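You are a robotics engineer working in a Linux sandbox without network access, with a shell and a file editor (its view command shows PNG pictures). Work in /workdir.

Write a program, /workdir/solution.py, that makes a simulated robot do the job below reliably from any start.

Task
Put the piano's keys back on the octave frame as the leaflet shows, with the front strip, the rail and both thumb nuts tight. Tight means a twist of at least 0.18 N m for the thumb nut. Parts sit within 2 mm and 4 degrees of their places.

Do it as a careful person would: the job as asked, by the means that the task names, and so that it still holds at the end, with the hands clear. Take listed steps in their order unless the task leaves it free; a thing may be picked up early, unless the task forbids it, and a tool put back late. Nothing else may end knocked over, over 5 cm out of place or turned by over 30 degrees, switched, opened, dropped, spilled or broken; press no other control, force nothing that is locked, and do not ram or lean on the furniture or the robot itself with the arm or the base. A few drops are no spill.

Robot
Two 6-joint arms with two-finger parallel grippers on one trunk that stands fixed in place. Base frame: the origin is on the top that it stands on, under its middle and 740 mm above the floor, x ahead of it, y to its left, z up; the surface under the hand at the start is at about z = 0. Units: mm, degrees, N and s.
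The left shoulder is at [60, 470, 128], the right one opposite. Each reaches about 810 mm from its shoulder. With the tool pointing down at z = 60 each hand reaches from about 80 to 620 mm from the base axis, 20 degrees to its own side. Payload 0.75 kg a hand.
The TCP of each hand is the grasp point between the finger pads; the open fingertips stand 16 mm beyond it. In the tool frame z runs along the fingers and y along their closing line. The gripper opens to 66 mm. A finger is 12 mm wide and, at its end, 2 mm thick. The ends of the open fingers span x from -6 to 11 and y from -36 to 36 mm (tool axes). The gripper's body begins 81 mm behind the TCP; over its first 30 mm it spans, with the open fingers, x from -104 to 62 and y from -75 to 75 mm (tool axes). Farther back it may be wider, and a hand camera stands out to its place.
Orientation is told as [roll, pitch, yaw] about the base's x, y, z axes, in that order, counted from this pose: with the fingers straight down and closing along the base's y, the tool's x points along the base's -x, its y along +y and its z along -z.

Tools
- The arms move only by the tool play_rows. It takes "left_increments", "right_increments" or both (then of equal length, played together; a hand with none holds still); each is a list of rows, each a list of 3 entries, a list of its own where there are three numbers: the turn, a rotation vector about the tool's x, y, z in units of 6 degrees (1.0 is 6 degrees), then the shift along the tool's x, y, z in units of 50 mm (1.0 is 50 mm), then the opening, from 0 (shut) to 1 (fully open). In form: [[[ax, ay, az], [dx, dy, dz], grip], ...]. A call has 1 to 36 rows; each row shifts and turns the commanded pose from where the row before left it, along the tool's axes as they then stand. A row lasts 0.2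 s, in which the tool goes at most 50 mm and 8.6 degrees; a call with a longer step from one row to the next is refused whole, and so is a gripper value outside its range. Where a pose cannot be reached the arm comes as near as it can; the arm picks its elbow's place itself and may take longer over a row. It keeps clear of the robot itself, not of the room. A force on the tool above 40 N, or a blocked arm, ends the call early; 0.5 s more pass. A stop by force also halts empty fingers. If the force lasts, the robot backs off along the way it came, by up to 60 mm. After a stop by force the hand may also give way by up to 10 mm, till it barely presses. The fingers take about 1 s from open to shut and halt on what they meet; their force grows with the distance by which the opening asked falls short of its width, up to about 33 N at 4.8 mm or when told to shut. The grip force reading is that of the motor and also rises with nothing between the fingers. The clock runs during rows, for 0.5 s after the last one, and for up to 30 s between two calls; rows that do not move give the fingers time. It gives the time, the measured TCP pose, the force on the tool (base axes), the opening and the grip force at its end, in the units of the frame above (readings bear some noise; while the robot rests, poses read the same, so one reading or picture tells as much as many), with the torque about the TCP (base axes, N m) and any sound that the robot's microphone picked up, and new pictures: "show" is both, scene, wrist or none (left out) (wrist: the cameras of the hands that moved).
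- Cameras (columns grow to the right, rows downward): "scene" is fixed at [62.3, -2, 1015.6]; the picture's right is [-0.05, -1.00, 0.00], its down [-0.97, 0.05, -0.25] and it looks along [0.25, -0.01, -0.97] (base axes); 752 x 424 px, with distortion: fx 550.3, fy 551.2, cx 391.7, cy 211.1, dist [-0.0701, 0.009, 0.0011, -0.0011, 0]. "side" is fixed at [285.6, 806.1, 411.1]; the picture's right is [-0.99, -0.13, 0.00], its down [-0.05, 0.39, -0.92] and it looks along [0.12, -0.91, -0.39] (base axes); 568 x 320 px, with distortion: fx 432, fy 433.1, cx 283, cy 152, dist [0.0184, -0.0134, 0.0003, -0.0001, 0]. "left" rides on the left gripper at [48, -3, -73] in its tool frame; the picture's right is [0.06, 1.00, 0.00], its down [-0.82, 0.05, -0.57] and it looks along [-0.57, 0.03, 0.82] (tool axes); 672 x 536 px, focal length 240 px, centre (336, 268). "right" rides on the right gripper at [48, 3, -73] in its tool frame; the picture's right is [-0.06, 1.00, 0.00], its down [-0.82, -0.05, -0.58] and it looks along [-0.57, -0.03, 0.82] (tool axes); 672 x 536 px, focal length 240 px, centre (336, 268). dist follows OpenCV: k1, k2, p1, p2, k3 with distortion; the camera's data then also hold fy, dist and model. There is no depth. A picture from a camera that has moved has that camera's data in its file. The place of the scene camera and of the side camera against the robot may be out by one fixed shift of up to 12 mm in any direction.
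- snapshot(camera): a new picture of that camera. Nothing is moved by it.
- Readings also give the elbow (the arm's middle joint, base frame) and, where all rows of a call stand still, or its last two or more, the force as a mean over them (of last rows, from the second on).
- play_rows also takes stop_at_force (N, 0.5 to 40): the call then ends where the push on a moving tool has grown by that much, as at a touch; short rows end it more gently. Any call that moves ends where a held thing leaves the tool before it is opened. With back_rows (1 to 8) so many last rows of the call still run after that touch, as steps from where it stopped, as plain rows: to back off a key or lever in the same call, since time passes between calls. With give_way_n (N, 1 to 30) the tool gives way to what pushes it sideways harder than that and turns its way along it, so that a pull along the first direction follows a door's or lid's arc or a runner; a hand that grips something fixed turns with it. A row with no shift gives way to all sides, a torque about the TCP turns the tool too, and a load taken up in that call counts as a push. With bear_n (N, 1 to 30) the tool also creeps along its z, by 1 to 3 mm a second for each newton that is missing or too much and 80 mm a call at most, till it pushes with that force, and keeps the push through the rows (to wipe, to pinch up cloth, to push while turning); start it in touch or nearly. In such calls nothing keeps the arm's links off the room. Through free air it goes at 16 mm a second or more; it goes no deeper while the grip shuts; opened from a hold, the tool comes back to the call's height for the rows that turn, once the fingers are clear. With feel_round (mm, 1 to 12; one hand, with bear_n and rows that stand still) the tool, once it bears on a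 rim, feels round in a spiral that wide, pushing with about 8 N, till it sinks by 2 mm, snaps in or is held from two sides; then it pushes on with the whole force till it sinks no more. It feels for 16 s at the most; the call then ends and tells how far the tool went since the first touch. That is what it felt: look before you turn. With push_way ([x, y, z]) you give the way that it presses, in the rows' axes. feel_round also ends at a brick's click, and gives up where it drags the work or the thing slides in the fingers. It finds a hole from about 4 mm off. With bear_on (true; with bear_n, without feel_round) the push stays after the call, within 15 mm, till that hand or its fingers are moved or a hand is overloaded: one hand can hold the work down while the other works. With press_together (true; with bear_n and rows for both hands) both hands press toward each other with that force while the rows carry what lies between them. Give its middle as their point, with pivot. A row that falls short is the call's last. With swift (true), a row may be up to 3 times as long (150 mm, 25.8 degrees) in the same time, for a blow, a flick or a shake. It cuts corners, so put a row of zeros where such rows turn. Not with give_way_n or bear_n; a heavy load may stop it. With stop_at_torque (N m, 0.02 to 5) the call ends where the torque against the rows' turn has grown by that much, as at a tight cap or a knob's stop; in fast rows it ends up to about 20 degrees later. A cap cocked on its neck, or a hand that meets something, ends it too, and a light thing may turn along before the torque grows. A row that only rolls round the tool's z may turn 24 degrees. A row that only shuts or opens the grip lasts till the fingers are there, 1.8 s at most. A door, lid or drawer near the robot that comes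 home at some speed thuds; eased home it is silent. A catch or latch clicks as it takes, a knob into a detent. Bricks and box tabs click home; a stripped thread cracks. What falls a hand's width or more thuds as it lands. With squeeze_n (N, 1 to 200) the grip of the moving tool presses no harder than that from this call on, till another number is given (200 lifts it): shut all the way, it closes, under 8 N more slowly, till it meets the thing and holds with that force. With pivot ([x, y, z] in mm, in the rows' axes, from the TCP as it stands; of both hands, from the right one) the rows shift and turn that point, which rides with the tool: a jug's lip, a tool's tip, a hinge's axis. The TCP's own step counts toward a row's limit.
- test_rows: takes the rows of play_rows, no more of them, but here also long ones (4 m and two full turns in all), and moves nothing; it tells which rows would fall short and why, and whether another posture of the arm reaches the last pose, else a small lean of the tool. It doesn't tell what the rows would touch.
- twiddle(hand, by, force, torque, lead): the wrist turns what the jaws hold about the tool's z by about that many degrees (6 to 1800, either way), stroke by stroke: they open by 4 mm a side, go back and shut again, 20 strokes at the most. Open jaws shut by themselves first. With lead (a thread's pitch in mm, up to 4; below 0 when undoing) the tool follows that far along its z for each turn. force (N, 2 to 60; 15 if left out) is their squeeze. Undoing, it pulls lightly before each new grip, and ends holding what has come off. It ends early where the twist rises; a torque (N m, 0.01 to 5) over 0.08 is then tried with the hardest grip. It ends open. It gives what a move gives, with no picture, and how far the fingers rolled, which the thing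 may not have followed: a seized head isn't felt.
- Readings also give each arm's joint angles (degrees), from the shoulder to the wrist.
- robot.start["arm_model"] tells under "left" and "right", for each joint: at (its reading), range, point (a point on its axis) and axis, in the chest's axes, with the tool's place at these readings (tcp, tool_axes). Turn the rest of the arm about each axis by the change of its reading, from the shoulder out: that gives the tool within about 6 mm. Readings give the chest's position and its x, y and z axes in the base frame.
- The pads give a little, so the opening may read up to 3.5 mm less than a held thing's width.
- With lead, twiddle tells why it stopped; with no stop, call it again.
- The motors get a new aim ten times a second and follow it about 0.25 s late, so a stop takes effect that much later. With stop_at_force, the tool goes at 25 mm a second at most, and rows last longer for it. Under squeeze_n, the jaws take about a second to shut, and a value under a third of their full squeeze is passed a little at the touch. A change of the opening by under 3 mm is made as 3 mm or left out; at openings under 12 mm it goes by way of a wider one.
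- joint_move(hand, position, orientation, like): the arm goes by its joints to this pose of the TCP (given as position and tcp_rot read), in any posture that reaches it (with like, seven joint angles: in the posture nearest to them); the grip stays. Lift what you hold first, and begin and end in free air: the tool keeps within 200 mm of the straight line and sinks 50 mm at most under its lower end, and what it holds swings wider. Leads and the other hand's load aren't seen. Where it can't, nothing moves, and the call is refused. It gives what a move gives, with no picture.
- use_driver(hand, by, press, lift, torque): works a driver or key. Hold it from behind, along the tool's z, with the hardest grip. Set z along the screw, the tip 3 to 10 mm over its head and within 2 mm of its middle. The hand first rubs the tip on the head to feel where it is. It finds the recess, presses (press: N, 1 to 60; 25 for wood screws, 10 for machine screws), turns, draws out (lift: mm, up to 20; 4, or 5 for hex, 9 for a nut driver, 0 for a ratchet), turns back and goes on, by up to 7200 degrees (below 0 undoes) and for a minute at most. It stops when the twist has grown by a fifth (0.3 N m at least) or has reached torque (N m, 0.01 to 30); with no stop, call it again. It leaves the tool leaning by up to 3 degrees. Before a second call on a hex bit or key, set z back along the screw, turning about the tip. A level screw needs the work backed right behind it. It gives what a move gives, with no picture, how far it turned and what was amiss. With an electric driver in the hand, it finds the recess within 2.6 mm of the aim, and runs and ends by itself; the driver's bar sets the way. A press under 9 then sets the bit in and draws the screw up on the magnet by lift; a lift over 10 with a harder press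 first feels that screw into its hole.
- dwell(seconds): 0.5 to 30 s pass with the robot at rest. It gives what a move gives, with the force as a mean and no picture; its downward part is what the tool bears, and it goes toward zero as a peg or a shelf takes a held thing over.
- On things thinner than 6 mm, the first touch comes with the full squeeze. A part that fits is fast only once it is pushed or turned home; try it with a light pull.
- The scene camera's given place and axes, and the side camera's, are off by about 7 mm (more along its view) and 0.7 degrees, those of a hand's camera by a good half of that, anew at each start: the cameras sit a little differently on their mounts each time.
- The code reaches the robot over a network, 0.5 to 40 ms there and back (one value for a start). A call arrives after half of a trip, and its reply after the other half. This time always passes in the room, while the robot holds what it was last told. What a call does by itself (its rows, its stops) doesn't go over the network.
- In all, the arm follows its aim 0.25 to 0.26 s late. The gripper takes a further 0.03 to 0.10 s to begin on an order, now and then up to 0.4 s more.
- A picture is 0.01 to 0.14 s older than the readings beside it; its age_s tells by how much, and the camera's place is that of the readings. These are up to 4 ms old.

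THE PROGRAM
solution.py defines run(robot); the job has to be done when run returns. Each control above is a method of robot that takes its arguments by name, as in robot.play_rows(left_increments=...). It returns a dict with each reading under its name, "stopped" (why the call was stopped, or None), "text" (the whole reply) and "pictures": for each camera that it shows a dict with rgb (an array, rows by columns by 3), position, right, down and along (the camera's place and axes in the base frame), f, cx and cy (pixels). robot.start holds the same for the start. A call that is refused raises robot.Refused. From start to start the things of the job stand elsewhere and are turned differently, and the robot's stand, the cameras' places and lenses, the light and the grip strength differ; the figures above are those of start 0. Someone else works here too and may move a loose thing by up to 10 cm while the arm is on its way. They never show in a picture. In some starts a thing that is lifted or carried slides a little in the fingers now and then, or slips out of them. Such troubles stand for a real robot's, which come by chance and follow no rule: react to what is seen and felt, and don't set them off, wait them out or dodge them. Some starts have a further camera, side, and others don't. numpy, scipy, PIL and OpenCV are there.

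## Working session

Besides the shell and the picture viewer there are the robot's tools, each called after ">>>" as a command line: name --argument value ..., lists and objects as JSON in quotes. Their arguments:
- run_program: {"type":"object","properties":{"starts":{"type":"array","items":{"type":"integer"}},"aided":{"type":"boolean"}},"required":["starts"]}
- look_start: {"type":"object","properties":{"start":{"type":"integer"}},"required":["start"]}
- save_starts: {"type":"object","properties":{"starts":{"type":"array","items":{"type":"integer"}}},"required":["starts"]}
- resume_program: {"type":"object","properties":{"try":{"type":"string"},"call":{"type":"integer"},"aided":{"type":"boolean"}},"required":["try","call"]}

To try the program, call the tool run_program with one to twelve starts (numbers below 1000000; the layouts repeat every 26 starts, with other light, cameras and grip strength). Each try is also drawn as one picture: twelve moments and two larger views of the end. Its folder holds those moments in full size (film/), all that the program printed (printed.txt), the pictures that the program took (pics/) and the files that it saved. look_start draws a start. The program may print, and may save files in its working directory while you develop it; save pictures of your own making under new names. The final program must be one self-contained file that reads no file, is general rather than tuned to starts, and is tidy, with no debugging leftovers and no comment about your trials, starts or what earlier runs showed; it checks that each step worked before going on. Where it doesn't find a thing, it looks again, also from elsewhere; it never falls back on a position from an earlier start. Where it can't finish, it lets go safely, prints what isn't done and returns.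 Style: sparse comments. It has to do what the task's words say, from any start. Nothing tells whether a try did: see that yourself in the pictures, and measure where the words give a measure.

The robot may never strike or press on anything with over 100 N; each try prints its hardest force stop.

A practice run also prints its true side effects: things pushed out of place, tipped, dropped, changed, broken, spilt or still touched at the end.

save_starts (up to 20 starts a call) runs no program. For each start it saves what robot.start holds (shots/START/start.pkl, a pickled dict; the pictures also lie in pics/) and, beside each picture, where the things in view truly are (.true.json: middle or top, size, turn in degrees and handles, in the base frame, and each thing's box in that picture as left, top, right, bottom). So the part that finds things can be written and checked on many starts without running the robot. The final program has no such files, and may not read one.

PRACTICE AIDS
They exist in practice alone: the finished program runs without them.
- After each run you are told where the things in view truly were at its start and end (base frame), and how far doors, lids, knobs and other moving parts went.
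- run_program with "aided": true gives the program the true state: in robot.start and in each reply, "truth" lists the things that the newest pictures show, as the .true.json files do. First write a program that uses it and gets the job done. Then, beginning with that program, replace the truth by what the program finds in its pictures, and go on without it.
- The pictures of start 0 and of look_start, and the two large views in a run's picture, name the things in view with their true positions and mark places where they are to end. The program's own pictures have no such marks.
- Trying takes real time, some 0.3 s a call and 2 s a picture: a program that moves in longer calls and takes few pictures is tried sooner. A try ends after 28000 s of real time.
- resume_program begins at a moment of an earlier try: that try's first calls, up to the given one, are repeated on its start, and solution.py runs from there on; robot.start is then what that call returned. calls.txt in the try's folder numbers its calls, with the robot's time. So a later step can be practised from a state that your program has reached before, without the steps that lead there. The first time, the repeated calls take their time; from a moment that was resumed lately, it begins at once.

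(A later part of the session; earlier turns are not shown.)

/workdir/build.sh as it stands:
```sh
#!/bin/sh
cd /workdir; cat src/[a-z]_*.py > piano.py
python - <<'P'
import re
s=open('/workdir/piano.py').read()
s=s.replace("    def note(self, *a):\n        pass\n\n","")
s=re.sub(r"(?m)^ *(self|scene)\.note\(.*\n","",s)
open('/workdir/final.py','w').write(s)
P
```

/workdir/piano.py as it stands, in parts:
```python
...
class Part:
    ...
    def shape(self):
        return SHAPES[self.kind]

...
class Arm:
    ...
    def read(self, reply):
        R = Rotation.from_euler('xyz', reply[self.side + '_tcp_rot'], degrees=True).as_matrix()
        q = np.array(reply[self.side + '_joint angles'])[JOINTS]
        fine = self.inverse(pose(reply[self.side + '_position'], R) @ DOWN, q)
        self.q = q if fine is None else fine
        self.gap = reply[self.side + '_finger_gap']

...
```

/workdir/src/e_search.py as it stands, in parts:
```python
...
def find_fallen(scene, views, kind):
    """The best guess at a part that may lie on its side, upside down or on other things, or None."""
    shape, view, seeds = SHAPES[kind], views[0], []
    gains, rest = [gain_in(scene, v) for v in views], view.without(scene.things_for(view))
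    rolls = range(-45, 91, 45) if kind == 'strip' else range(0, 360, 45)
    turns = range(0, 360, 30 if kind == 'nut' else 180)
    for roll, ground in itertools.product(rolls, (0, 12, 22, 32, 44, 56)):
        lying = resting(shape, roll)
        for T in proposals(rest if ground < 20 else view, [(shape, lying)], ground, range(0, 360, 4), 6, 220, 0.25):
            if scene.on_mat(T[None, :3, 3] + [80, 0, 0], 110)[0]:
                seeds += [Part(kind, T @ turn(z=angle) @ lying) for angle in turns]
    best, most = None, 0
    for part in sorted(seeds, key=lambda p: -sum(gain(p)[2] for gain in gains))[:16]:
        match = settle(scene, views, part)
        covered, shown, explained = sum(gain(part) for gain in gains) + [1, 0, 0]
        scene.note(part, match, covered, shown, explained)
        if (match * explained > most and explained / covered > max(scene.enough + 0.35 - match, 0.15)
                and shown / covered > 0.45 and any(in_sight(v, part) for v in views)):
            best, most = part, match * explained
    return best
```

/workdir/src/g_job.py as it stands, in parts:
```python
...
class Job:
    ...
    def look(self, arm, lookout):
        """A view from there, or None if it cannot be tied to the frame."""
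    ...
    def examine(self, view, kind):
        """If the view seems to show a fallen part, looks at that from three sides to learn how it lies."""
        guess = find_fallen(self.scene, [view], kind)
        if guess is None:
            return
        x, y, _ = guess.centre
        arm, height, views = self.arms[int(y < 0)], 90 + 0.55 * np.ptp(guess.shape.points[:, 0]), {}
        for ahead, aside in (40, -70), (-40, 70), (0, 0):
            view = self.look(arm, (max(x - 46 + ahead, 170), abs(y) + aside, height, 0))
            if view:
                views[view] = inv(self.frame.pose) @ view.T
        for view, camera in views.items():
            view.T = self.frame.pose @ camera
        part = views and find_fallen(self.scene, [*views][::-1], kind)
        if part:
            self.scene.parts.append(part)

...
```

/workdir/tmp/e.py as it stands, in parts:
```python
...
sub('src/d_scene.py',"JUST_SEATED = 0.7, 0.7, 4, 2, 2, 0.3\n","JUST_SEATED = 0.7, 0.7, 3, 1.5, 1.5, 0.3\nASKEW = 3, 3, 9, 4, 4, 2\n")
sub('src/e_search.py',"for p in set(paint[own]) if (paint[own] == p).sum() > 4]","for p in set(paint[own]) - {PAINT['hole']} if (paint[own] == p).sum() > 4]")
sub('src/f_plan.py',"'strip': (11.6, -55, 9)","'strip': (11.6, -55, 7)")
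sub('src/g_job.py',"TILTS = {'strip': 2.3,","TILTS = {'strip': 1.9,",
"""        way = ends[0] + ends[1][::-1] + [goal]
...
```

View /workdir/tmp/a.jpg

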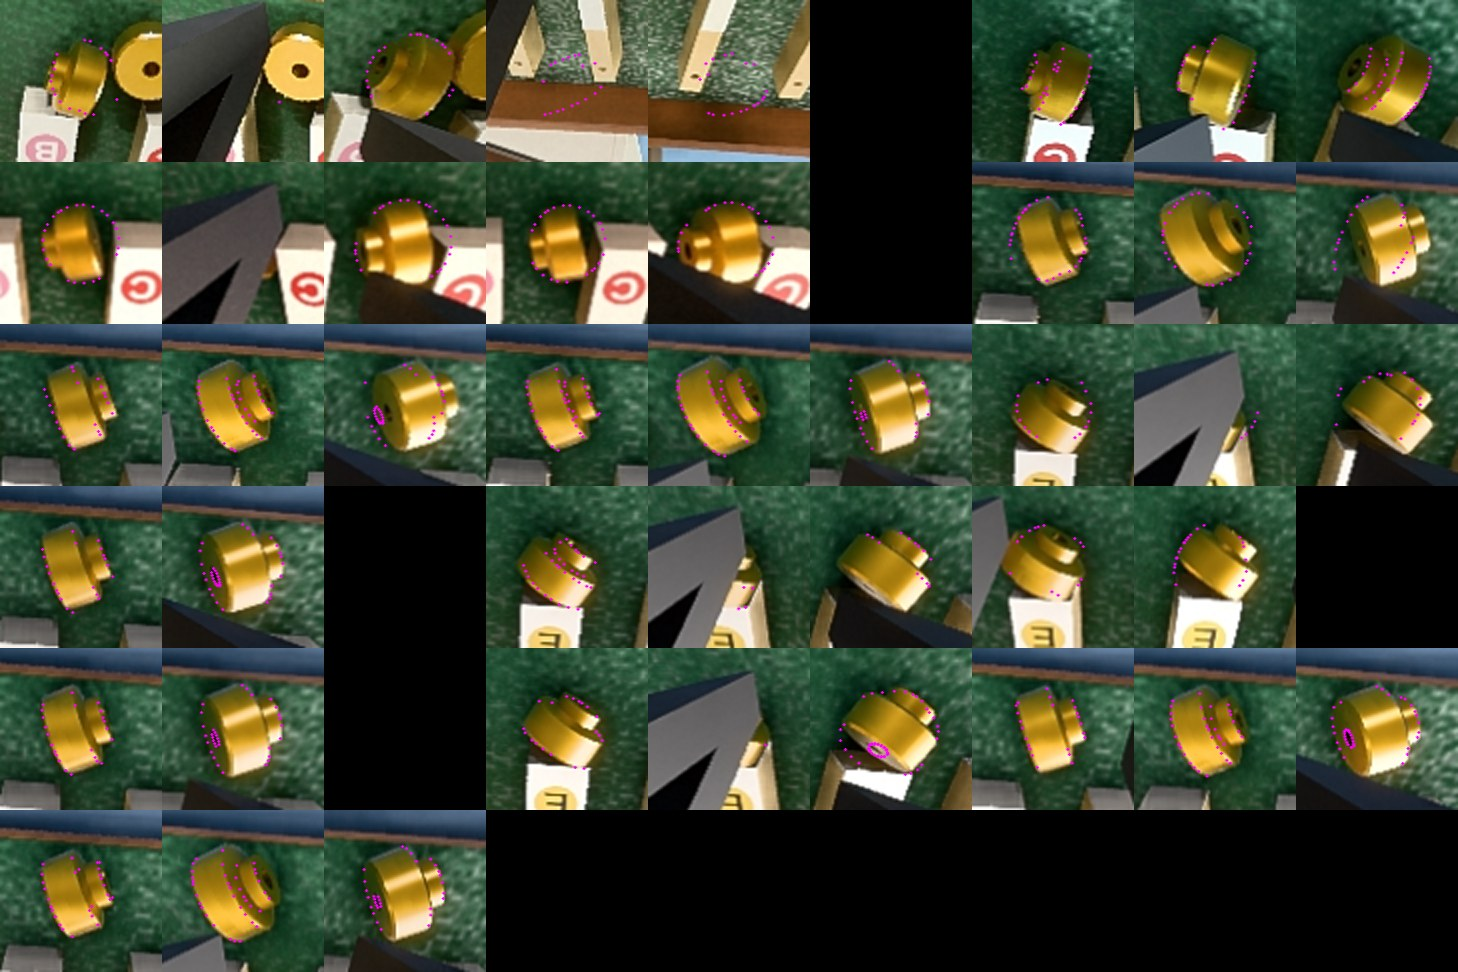

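```bash
cd /workdir; python - <<'P'
def sub(f,a,b,n=1):
    s=open(f).read();assert s.count(a)>=1,(f,a);open(f,'w').write(s.replace(a,b,n))
f='src/e_search.py'
sub(f,"""    rolls = range(-45, 91, 45) if kind == 'strip' else range(0, 360, 45)
    turns = range(0, 360, 30 if kind == 'nut' else 180)
""","""    rolls = {'strip': (-45, 0, 45, 90), 'nut': (0, 50, 90)}.get(kind, range(0, 360, 45))
    turns = range(0, 360, 20 if kind == 'nut' else 180)
""")
f='src/g_job.py'
sub(f,"""90 + 0.55 * np.ptp(guess.shape.points[:, 0]), {}
        for ahead, aside in (40, -70), (-40, 70), (0, 0):
            view = self.look(arm, (max(x - 46 + ahead, 170), abs(y) + aside, height, 0))
""","""100 + np.ptp(guess.shape.points[:, 0]) / 2, {}
        for ahead, aside in (45, -65), (5, 65), (0, 0):
            view = self.look(arm, (np.clip(x + ahead, 170, 480), abs(y) + aside, height, 0))
""")
P
./build.sh; export OMP_NUM_THREADS=1; time python dev/ff.py nut m 032_27 032_39 032_52 032_55
```

```text
032_27 191 3 True m0.65 sh0.83 ex0.74 [218.00 248.00  23.00] axis [0.76 0.33 0.57] ([212.0, 276.0, 21.0], 0)
032_27 205 2 False m0.16 sh0.16 ex-0.38 [360.00 223.00  65.00] axis [0.03 0.06 1.00] ([212.0, 276.0, 21.0], 0)
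032_39 326 3 True m0.40 sh0.66 ex0.58 [214.00 340.00  19.00] axis [0.10 0.22 0.97] ([202.0, 340.0, 25.0], 90)
032_52 56 3 False m0.52 sh0.51 ex0.35 [211.00 254.00  18.00] axis [ 0.02 -0.02  1.00] ([215.0, 251.0, 25.0], 90)
032_52 70 2 True m0.53 sh0.60 ex0.45 [211.00 249.00  23.00] axis [ 0.65  0.76 -0.11] ([215.0, 251.0, 25.0], 90)
032_55 102 3 True m0.75 sh0.68 ex0.64 [193.00 309.00  26.00] axis [ 0.58 -0.81  0.03] ([201.0, 308.0, 25.0], 90)
032_55 116 3 True m0.54 sh0.67 ex0.60 [195.00 308.00  20.00] axis [ 0.60 -0.80  0.00] ([201.0, 308.0, 25.0], 90)
032_55 128 3 True m0.72 sh0.67 ex0.63 [193.00 309.00  26.00] axis [ 0.47 -0.88  0.02] ([201.0, 308.0, 25.0], 90)
032_55 180 3 True m0.74 sh0.65 ex0.59 [212.00 243.00  26.00] axis [ 0.62 -0.53  0.58] ([201.0, 308.0, 25.0], 90)
032_55 194 2 True m0.85 sh0.60 ex0.56 [194.00 308.00  27.00] axis [ 0.46 -0.89  0.02] ([201.0, 308.0, 25.0], 90)
032_55 208 3 True m0.71 sh0.67 ex0.60 [212.00 246.00  26.00] axis [ 0.83 -0.55  0.11] ([201.0, 308.0, 25.0], 90)
032_55 222 2 True m0.65 sh0.62 ex0.48 [194.00 305.00  26.00] axis [0.48 0.65 0.59] ([201.0, 308.0, 25.0], 90)
032_55 234 2 True m0.70 sh0.59 ex0.44 [193.00 305.00  24.00] axis [0.62 0.49 0.61] ([201.0, 308.0, 25.0], 90)
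032_55 244 3 True m0.66 sh0.61 ex0.54 [212.00 244.00  27.00] axis [ 0.65 -0.48  0.59] ([201.0, 308.0, 25.0], 90)
032_55 258 3 True m0.56 sh0.62 ex0.48 [194.00 305.00  25.00] axis [0.65 0.29 0.71] ([201.0, 308.0, 25.0], 90)
032_55 270 3 True m0.76 sh0.67 ex0.64 [194.00 308.00  26.00] axis [ 0.46 -0.89  0.02] ([201.0, 308.0, 25.0], 90)
real	1m33.470s
user	1m32.869s
sys	0m0.556s
```

```bash
cd /workdir && ls && cat build.sh && wc -l src/*.py && cat dev/full.py && ls runs 2>/dev/null | tail -5
```

```text
__pycache__
build.sh
dev
ex.py
final.py
kin.py
piano.py
pics
runs
shots
solution.py
src
start0
tmp
#!/bin/sh
cd /workdir; cat src/[a-z]_*.py > piano.py
python - <<'P'
import re
s=open('/workdir/piano.py').read()
s=s.replace("    def note(self, *a):\n        pass\n\n","")
s=re.sub(r"(?m)^ *(self|scene)\.note\(.*\n","",s)
open('/workdir/final.py','w').write(s)
P
  265 src/a_geometry.py
  195 src/b_arm.py
  186 src/c_view.py
  175 src/d_scene.py
  254 src/e_search.py
  135 src/f_plan.py
  432 src/g_job.py
 1642 total
import sys,os;sys.path.insert(0,'/workdir/dev')
from wrap import *
def run(robot): main(robot)
032_start27
032_start29
032_start39
032_start52
032_start55
```

```bash
cd /workdir && cat src/a_geometry.py src/b_arm.py
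```

```text
"""Puts a piano octave back together with two arms and their hand cameras.

A model of the frame and the parts is fitted to the edges in each picture. That
gives the parts' poses and the arms' true joint angles, and steers each part onto
its pins. Units: mm and degrees.
"""
import contextlib
import copy
import itertools

import cv2
import numpy as np
from scipy.linalg import block_diag
from scipy.optimize import linear_sum_assignment
from scipy.spatial.transform import Rotation


class Trouble(Exception):
    """A step did not work out."""


class Lost(Trouble):
    """A thing is not to be found, so trying again is of no use."""


# ---------------------------------------------------------------- poses

def pose(p=(0, 0, 0), rotation=np.eye(3)):
    T = np.eye(4)
    T[:3, :3], T[:3, 3] = rotation, p
    return T


def shift(x=0.0, y=0.0, z=0.0):
    return pose((x, y, z))


def rotvec(v):
    return Rotation.from_rotvec(v, degrees=True).as_matrix()


def turn(x=0.0, y=0.0, z=0.0):
    return pose(rotation=rotvec((x, y, z)))


def angles(rotation):
    return Rotation.from_matrix(rotation[:3, :3]).as_rotvec(degrees=True)


def heading(T):
    return np.degrees(np.arctan2(T[1, 0], T[0, 0]))


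def roll_of(T):
    return np.degrees(np.arctan2(T[2, 1], T[2, 2]))


def quarter_roll(T):
    return round(roll_of(T) / 90) * 90


def apply(T, points):
    return np.asarray(points, float) @ T[:3, :3].T + T[:3, 3]


def nudged(T, twist, centre):
    """T shifted, and turned about centre, along the base axes."""
    return pose(centre + twist[:3], rotvec(twist[3:])) @ pose(-centre) @ T


inv, norm = np.linalg.inv, np.linalg.norm
DOWN = turn(y=180)


# ---------------------------------------------------------------- the things

# Colour, and how much its hue and its lightness vary.
PAINTS = {
    'mat': (49, 86, 56, 0.11, 0.45), 'table': (112, 142, 172, 0.1, 0.3), 'finger': (55, 55, 58, 0.07, 0.5),
    'plate': (70, 67, 70, 0.08, 0.45), 'plate side': (28, 27, 26, 0.1, 0.3), 'felt': (140, 36, 38, 0.2, 0.45),
    'wood': (236, 210, 163, 0.06, 0.2), 'wood side': (120, 98, 55, 0.1, 0.3),
    'white': (240, 238, 228, 0.05, 0.16), 'white side': (150, 148, 142, 0.06, 0.3),
    'black': (52, 52, 57, 0.1, 0.42), 'black front': (95, 90, 65, 0.2, 0.5), 'gloss': (95, 90, 65, 0.2, 0.5),
    'brass': (140, 104, 8, 0.25, 0.35), 'brass side': (65, 60, 5, 0.2, 0.35),
    'brown': (150, 100, 72, 0.13, 0.4), 'brown side': (80, 42, 12, 0.1, 0.3),
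    'rail': (74, 73, 77, 0.08, 0.4), 'rail side': (40, 38, 38, 0.1, 0.5), 'bore': (20, 20, 20, 0.1, 0.4),
    'steel': (180, 182, 178, 0.05, 0.3), 'pin': (150, 145, 135, 0.1, 0.5), 'hole': (45, 35, 20, 0.1, 0.4),
    'C': (200, 70, 70, 0.1, 0.2), 'D': (230, 145, 95, 0.1, 0.2), 'E': (222, 195, 75, 0.1, 0.2),
    'F': (90, 162, 95, 0.1, 0.2), 'G': (75, 112, 190, 0.1, 0.2), 'A': (125, 85, 172, 0.1, 0.2),
    'B': (215, 155, 185, 0.1, 0.2), 'room': (128, 128, 128, 0.3, 1)}
PAINT = {name: i for i, name in enumerate(PAINTS)}
COLOURS = np.log(np.array(list(PAINTS.values()))[:, :3] + 25.0)
VARIETY = np.array(list(PAINTS.values()))[:, 3:]


def pairs(*groups):
    """A table of two paints that marks each group's first paint together with its others."""
    table = np.zeros((len(PAINTS), len(PAINTS)), bool)
    for first, *others in groups:
        table[PAINT[first], [PAINT[name] for name in others]] = True
    return table | table.T


DISTINCT = ~np.eye(len(PAINTS), dtype=bool) & ~pairs(
    ('wood side', 'wood', 'white side'), ('mat', 'plate side', 'rail side', 'brass side'), ('felt', 'rail side'),
    ('pin', *PAINTS), ('gloss', *set(PAINTS) - {'black'}))
# Gloss and shade can turn the contrast of these edges either way.
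EITHER_WAY = pairs(('rail', 'rail side', 'bore', 'plate', 'wood', 'wood side', 'black'), ('rail side', 'plate'),
                   ('black', 'gloss', 'black front'), ('room', *PAINTS))
# Edges between dark paints are often lost, so they say less about a match.
TELLING = np.where(np.maximum.outer(COLOURS.max(1), COLOURS.max(1)) > np.log(160), 1, 0.3)
TELLING[pairs(('plate', 'plate side', 'rail side'), ('rail', 'plate side', 'rail side'))] = 0.1
PLATE, WOOD, WHITE = ('plate', 'plate side'), ('wood', 'wood side'), ('white', 'white side')


class Shape:
    """Boxes (x0, x1, y0, y1, z0, z1) and upright cylinders (x, y, r, z0, z1),
    each followed by the paints of its top and its sides."""

    def __init__(self, boxes, cylinders=()):
        self.boxes = np.sort(np.reshape([b[:6] for b in boxes], (-1, 3, 2)), axis=2)
        self.cylinders = np.reshape([c[:5] for c in cylinders], (-1, 5))
        self.paints = np.array([[PAINT[p] for p in s[-2:]] for s in (*boxes, *cylinders)])
        solids = [self.box_edges(box) for box in self.boxes] + [self.rims(*c) for c in self.cylinders]
        self.solids = [edges[:, :3] for edges in solids]
        self.points, self.ways, lengths = np.split(np.vstack(solids), [3, 6], axis=1)
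        # Points with low lots are used first, so short edges get more than their share.
        self.lots = np.arange(len(lengths)) * 0.618034 % 1 * np.where(lengths[:, 0] < 30, 0.45, 1)
        self.low, self.high = self.points.min(0), self.points.max(0)
        self.centre = (self.low + self.high) / 2

    @staticmethod
    def box_edges(box):
        """Rows of point, direction and length of its edge."""
        rows = []
        for axis, length in enumerate(np.ptp(box, axis=1)):
            lines = list(box)
            lines[axis] = np.linspace(*box[axis], 2 * int(length / 1.2) + 3)[1::2]
            points = np.moveaxis(np.stack(np.meshgrid(*lines, indexing='ij'), -1), axis, 2).reshape(-1, 3)
            rows.append(np.c_[points, np.tile([*np.eye(3)[axis], length], (len(points), 1))])
        return np.vstack(rows)

    @staticmethod
    def rims(x, y, r, *levels):
        a = np.tile(np.linspace(0, 2 * np.pi, int(5 * r) + 2, endpoint=False), 2)
        return np.c_[x + r * np.cos(a), y + r * np.sin(a), np.repeat(levels, len(a) // 2),
                     -np.sin(a), np.cos(a), 0 * a, 6.3 * r + 0 * a]

    def cast(self, T, eye, rays):
        """Depth and paint of what each ray meets, with the shape at pose T."""
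        depth, paint = np.full(len(rays), np.inf), np.zeros(len(rays), int)
        eye, rays = apply(inv(T), eye), rays @ T[:3, :3]
        rays = np.where(abs(rays) < 1e-9, 1e-9, rays)
        a, b = (self.low - 0.2 - eye) / rays, (self.high + 0.2 - eye) / rays
        near = np.minimum(a, b).max(1) < np.maximum(a, b).min(1)
        if not near.any():
            return depth, paint
        d = rays[near].T
        a, b = ((self.boxes[..., k] - eye)[..., None] / d for k in (0, 1))
        enter, leave = np.minimum(a, b), np.maximum(a, b).min(1)
        x, y, r, z0, z1 = (self.cylinders - [*eye[:2], 0, eye[2], eye[2]]).T[..., None]
        slope, middle = d[0] ** 2 + d[1] ** 2, d[0] * x + d[1] * y
        half = np.sqrt(np.maximum(middle ** 2 - slope * (x * x + y * y - r * r), 0))
        wall = np.vstack([enter[:, :2].max(1), (middle - half) / slope])
        lid = np.vstack([enter[:, 2], np.minimum(z0 / d[2], z1 / d[2])])
        leave = np.vstack([leave, np.minimum((middle + half) / slope, np.maximum(z0 / d[2], z1 / d[2]))])
        hit = np.maximum(wall, lid)
        hit[(hit >= leave) | (hit < 0)] = np.inf
        first = hit.argmin(0), np.arange(d.shape[1])
        depth[near] = hit[first]
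        walls = np.vstack([enter[:, :2].argmax(1), np.full(half.shape, 3)])
        face = np.where(wall[first] > lid[first], walls[first], 2)
        steep = np.r_[abs(T[2, :3]), norm(T[2, :2])] < 0.6
        paint[near] = self.paints[first[0], steep[face].astype(int)]
        return depth, paint

    def distance(self, points):
        """From the nearest of these points."""
        p = points[:, None]
        x, y, r, z0, z1 = self.cylinders.T
        to_boxes = np.maximum(self.boxes[..., 0] - p, p - self.boxes[..., 1])
        to_cylinders = np.dstack([np.hypot(p[..., 0] - x, p[..., 1] - y) - r,
                                  np.maximum(z0 - p[..., 2], p[..., 2] - z1)])
        return min(norm(d.clip(0), axis=2).min(initial=np.inf) for d in (to_boxes, to_cylinders))


# Frame coordinates: x to the back, y to the left, z from the table.
MAT_TOP, PLATE_TOP, FELT_TOP, BACK_PIN_TOP, FRONT_PIN_TOP = 12.0, 25.7, 36.2, 63.7, 46.5
BLOCK_TOP, POST_TOP, RAIL_TOP, STUD_TOP = 47.9, 57.0, 70.5, 82.5
BACK_PINS_X, STUD_X, STUD_Y, SLOT_X = 93.1, 66.3, 104.0, -102.8
NOTES = 'C', 'C#', 'D', 'D#', 'E', 'F', 'F#', 'G', 'G#', 'A', 'A#', 'B'
PIN_Y = dict(zip(NOTES, [75.2 - 14.1 * i for i in range(5)] + [5 - 13.41 * i for i in range(7)]))
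WHITES = 'CDEFGAB'
HEAD_Y = {note: (3 - i) * 23.5 - PIN_Y[note] for i, note in enumerate(WHITES)}
DOT_X = -168.6


def frame_shape():
    boxes = [(-113.1, 113.9, -117.7, 117.7, MAT_TOP, PLATE_TOP, *PLATE)]
    cylinders = [(BACK_PINS_X, y, 2.4, FELT_TOP, BACK_PIN_TOP - 2, 'pin', 'pin') for y in PIN_Y.values()]
    for x in (-71.45, -16.5, 93.3):
        boxes += [(x - 10.9, x + 10.9, -85.7, 85.7, PLATE_TOP, 34.2, *WOOD),
                  (x - 8.75, x + 8.75, -84.7, 84.7, 34.2, FELT_TOP, 'felt', 'felt')]
    for s in (-1, 1):
        boxes += [(x0, x1, s * y0, s * y1, PLATE_TOP, BLOCK_TOP, *PLATE) for x0, x1, y0, y1 in
                  ((-112.4, -88.3, 106.6, 115.7), (-112.4, -110, 96.4, 106.6), (-95.6, -88.3, 96.4, 106.6))]
        cylinders += [(STUD_X, s * STUD_Y, 8.5, PLATE_TOP, POST_TOP, *PLATE),
                      (STUD_X, s * STUD_Y, 3, POST_TOP, STUD_TOP, 'steel', 'steel')]
    return Shape(boxes, cylinders)


def white_shape(note):
    """Like every key, with its origin under the hole for the back pin."""
    y, w = HEAD_Y[note], 6.6 if note in 'CDE' else 6.3
    return Shape([(-184.7, -134.5, y - 11.3, y + 11.3, 0, 18.2, *WOOD),
                  (-134.5, 15, -w, w, 0, 18.2, *WOOD),
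                  (-185.7, -184.7, y - 11.3, y + 11.3, 0, 18.2, *WHITE),
                  (-186.2, -134.5, y - 11.3, y + 11.3, 18.2, 19.8, *WHITE),
                  (-134.5, -44.9, -w, w, 18.2, 19.8, *WHITE)],
                 [(0, 0, 2.25, 18, 18.22, 'hole', 'hole'), (DOT_X, y, 8.3, 19.6, 19.82, note, note)])


SHAPES = {note: white_shape(note) for note in WHITES}
SHAPES.update(
    frame=frame_shape(),
    black=Shape([(-132.8, 15, -6.3, 6.3, 0, 18.2, *WOOD),
                 (-132.8, -47.1, -6.6, 6.6, 18.2, 18.3, 'gloss', 'gloss'),
                 (-132.8, -127.6, -5.5, 5.5, 18.3, 18.4, 'black front', 'black front'),
                 (-127.6, -47.1, -4.45, 4.45, 18.3, 31.2, 'black', 'gloss')],
                [(0, 0, 2.25, 18, 18.22, 'hole', 'hole')]),
    strip=Shape([(-105.8, 105.8, -6, 6, 0, 25.8, 'brown', 'brown side')]),
    rail=Shape([(-116, 116, -14, 14, 2, 14.1, 'rail', 'rail side'), (-85, 85, -13.6, 13.6, 0, 2, 'felt', 'felt')],
               [(x, 0, 3.8, 13.9, 14.12, 'bore', 'bore') for x in (-STUD_Y, STUD_Y)]),
    nut=Shape([], [(0, 0, 7.5, 0, 6.6, 'brass', 'brass side'), (0, 0, 13.8, 6.6, 17, 'brass', 'brass side'),
                   (0, 0, 12.5, 17, 18, 'brass', 'brass'), (0, 0, 3.2, 17.8, 18.02, 'hole', 'hole')]))
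PINS = Shape([(x - 2, x + 2, -78, 78, FELT_TOP, top, 'steel', 'steel')
              for x, top in ((-71.4, FRONT_PIN_TOP), (-16.4, FRONT_PIN_TOP), (BACK_PINS_X, BACK_PIN_TOP))])


class Part:
    def __init__(self, kind, place):
        self.kind = kind
        self.place = place      # its pose in the base, or in its carrier
        self.carrier = None     # an arm or the frame
        self.home = None        # where it last lay flat
        self.misfits = np.zeros(len(WHITES))    # how unlike each white key it has looked

    @property
    def shape(self):
        return SHAPES[self.kind]

    @property
    def pose(self):
        return self.place if self.carrier is None else self.carrier.pose @ self.place

    @property
    def centre(self):
        return apply(self.pose, self.shape.centre)

    def attach(self, carrier):
        T = self.pose
        self.carrier = carrier
        self.place = T if carrier is None else inv(carrier.pose) @ T


# ---------------------------------------------------------------- the arms

FINGER_TIP, FULL_GAP = 16.0, 66.0
TIP = np.array([5, 0, FINGER_TIP])
JOINTS = [0, 1, 3, 4, 5, 6]
EASY_POSTURE = 40, 10, 80, 0, 90, 40
JOINT_MARGIN = np.array([4, 3, 3, 4, 3, 3])
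STRAIGHTEST_ELBOW = 18
DEAD_BAND = 0.25, 0.55, 0.4, 0.15, 0.15, 0.2


def camera_pose(picture):
    axes = np.array([picture['right'], picture['down'], picture['along']]).T
    return pose(picture['position'], Rotation.from_matrix(axes).as_matrix())


class Arm:
    """One arm. Poses are true ones: those of the joint readings plus their offsets."""

    def __init__(self, robot, side):
        self.robot, self.side = robot, side
        self.sign = 1 if side == 'left' else -1
        start = robot.start
        model = start['arm_model'][side]
        self.chest = pose(start['chest position'], np.array(start['chest axes']).T)
        self.axes, self.pivots, self.zero, self.limits = (
            np.array(model[key], float)[JOINTS] for key in ('axis', 'point', 'at', 'range'))
        self.limits[2, 0] = STRAIGHTEST_ELBOW
        self.axes /= norm(self.axes, axis=1, keepdims=True)
        self.home = pose(model['tcp'], Rotation.from_matrix(np.array(model['tool_axes']).T).as_matrix())
        self.offset = np.zeros(6)
        self.read(start)
        self.command = self.q.copy()
        self.opening = 1.0
        self.barred = []    # postures that the robot would not take
        self.read_mount = inv(self.forward(self.q)[0]) @ camera_pose(start['pictures'][side])
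        self.mount = self.read_mount
        self.last_seen = self.pose
        # Each joint stops short of its aim by a sag, and by a dead band against its way.
        self.lag = np.c_[np.zeros(6), DEAD_BAND]
        self.lag_doubt = np.tile(np.diag([0.1, 0.03]), (6, 1, 1))

    def forward(self, q):
        """The tool's pose, and its shift and turn for a degree of each joint."""
        T, axes, pivots = self.chest, [], []
        for axis, pivot, R in zip(self.axes, self.pivots, rotvec(self.axes * (q - self.zero)[:, None])):
            axes.append(T[:3, :3] @ axis)
            pivots.append(apply(T, pivot))
            T = T @ pose(pivot - R @ pivot, R)
        T = T @ self.home
        return T, np.c_[np.radians(np.cross(axes, T[:3, 3] - pivots)), axes].T

    def inverse(self, goal, q):
        q = np.array(q, float)
        for _ in range(40):
            T, J = self.forward(q)
            step = np.linalg.solve(J, np.r_[goal[:3, 3] - T[:3, 3], angles(goal @ inv(T))])
            size = abs(step).max()
            q += step * min(1, 15 / max(size, 1e-9))
            if size < 1e-3:
                return q
        return None

    def read(self, reply):
        R = Rotation.from_euler('xyz', reply[self.side + '_tcp_rot'], degrees=True).as_matrix()
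        q = np.array(reply[self.side + '_joint angles'])[JOINTS]
        fine = self.inverse(pose(reply[self.side + '_position'], R) @ DOWN, q)
        self.q = q if fine is None else fine
        self.gap = reply[self.side + '_finger_gap']

    @property
    def pose(self):
        return self.forward(self.q + self.offset)[0]

    @property
    def strain(self):
        """How far the command lies beyond the tool."""
        return (self.forward(self.command)[0] - self.forward(self.q)[0])[:3, 3]

    def reach(self, goal, margins=1):
        """The joint readings that put the tool at this pose, or None."""
        q = self.inverse(goal, EASY_POSTURE)
        if q is None:
            return None
        q = (q - self.offset + 180) % 360 - 180
        room = np.minimum(q - self.limits[:, 0], self.limits[:, 1] - q)
        # Close to the arm's own foot the hand fits only with its narrow side to it.
        foot_room = norm(goal[:2, 3] - self.pivots[0, :2]) - 140 - 48 * abs(np.sin(np.radians(q[5])))
        barred = margins > 1.5 and any(abs(q - other).max() < 12 for other in self.barred)
        return q if (room > JOINT_MARGIN * margins).all() and foot_room > 2 * margins and not barred else None

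    def drawn_in(self, T):
        """The pose, shifted toward the middle of the arm's range till the arm reaches it."""
        inward = np.r_[self.pivots[0, :2] - T[:2, 3], 0]
        inward *= np.sign(norm(inward) - 300) / norm(inward)
        tries = (pose(inward * distance) @ T for distance in range(0, 80, 4))
        return next((U for U in tries if self.reach(U) is not None), T)

    def move(self, *goals, step=30, **how):
        """Takes the tool along straight lines through these poses, and eases into the last."""
        path = [self.q]
        for goal in goals:
            first, last = path[-1], self.reach(goal)
            if last is None:
                raise Trouble(f'the {self.side} arm cannot reach {goal[:3, 3].round()}')
            start = self.forward(first + self.offset)[0][:3, 3]
            count = int(max(norm(goal[:3, 3] - start) / step, norm(last - first) / 10)) + 1
            shares = np.arange(1, count + 1) / count
            if goal is goals[-1]:
                shares = np.r_[0, shares][:-1]
                shares = np.r_[shares[1:], 1 - (1 - shares[-1]) * np.array([0.6, 0.3, 0.1, 0])]
            for t in shares:
                q = first + t * (last - first) + self.offset
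                T = pose(start + t * (goal[:3, 3] - start), self.forward(q)[0][:3, :3])
                straight = self.inverse(T, q)
                path.append((q if straight is None else straight) - self.offset)
        return self.follow(path[1:], **how)

    def follow(self, path, touching=False, **how):
        """Aims beyond each posture of the path by the joints' lag, and learns that lag."""
        start, way, aims = self.q, np.zeros(6), []
        for before, q in zip([start] + path, path):
            way = np.clip(way + (q - before) / 0.05, -1, 1)
            aims.append(q + self.lag[:, 0] + self.lag[:, 1] * way)
        try:
            reply = self.play(aims + aims[-1:], **how)
        except Trouble as trouble:
            self.barred += path[-1:] * ('out of reach' in str(trouble))
            raise
        self.lag_doubt += np.diag([1e-3 + (norm(self.q - start) / 60) ** 2, 1e-4])
        if not touching:
            beyond = self.command - self.q - self.lag[:, 0]
            way = np.where((abs(way) < 1) & (abs(beyond) > self.lag[:, 1]), np.sign(beyond), way)
            h = np.c_[np.ones(6), way]
            surprise = self.command - self.q - (h * self.lag).sum(1)
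            spread = np.einsum('jab,jb->ja', self.lag_doubt, h)
            gain = spread / ((h * spread).sum(1, keepdims=True) + 0.006) * (abs(way[:, None]) == 1)
            self.lag += gain * surprise[:, None]
            self.lag[:, 1] = self.lag[:, 1].clip(0.03, 1.2)
            self.lag_doubt -= gain[:, :, None] * spread[:, None]
        return reply

    def play(self, aims, gap=None, **how):
        self.opening = self.opening if gap is None else gap / FULL_GAP
        rows, T = [], self.forward(self.command)[0]
        for aim in aims:
            goal = self.forward(aim)[0]
            parts = int(max(norm(angles(inv(T) @ goal)) / 8.4, norm(goal[:3, 3] - T[:3, 3]) / 48)) + 1
            for left in range(parts, 0, -1):
                step = inv(T) @ goal
                turning, shifting = angles(step) / left, step[:3, 3] / left
                rows.append([(turning / 6).tolist(), (shifting / 50).tolist(), self.opening])
                T = T @ pose(shifting, rotvec(turning))
        reply = self.send(rows, **how)
        self.command = aims[-1]
        return reply

    def send(self, rows, **how):
        for i in range(0, len(rows), 36):
            try:
                reply = self.robot.play_rows(**{self.side + '_increments': rows[i:i + 36]}, **how)
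            except self.robot.Refused as refusal:
                raise Trouble(f'a move was refused: {refusal}')
            self.read(reply)
            if reply['stopped'] or 'out of reach' in reply['text']:
                self.command = self.q.copy()
                raise Trouble(f'the {self.side} arm stopped: {reply["stopped"] or "out of reach"}')
        return reply

    def roll(self, angle, step=22, **how):
        """Turns the tool about its z by the last joint alone. Returns why it stopped early, if it did."""
        count = int(abs(angle) / step) + 1
        aim = self.command - [0, 0, 0, 0, 0, self.sign * angle]
        try:
            self.send([[[0, 0, float(angle / count / 6)], [0, 0, 0], self.opening]] * count, **how)
        except Trouble as trouble:
            self.play([np.r_[aim[:5], self.q[5]]])
            return str(trouble)
        self.command = aim
        return ''

    def steer(self, point, aside, yaw, drop=0.0):
        """A small step down. The wrist alone, whose joints stick least, adds a shift of the
        point and a turn about it."""
        tool, J = self.forward(self.q + self.offset)
        moves = J[:3] + np.radians(np.cross(J[3:].T, point - tool[:3, 3])).T
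        step = np.linalg.solve(J, [0, 0, -drop, 0, 0, 0])
        step[3:] += np.linalg.solve(np.vstack([moves[:2], J[5]])[:, 3:], [*aside[:2], yaw])
        count = int(abs(drop) / 4) + 1
        self.play([self.command + step * (i + 1) / count for i in range(count)])

    def set_fingers(self, gap, **how):
        self.play([self.command] * 2, gap=gap, **how)
```

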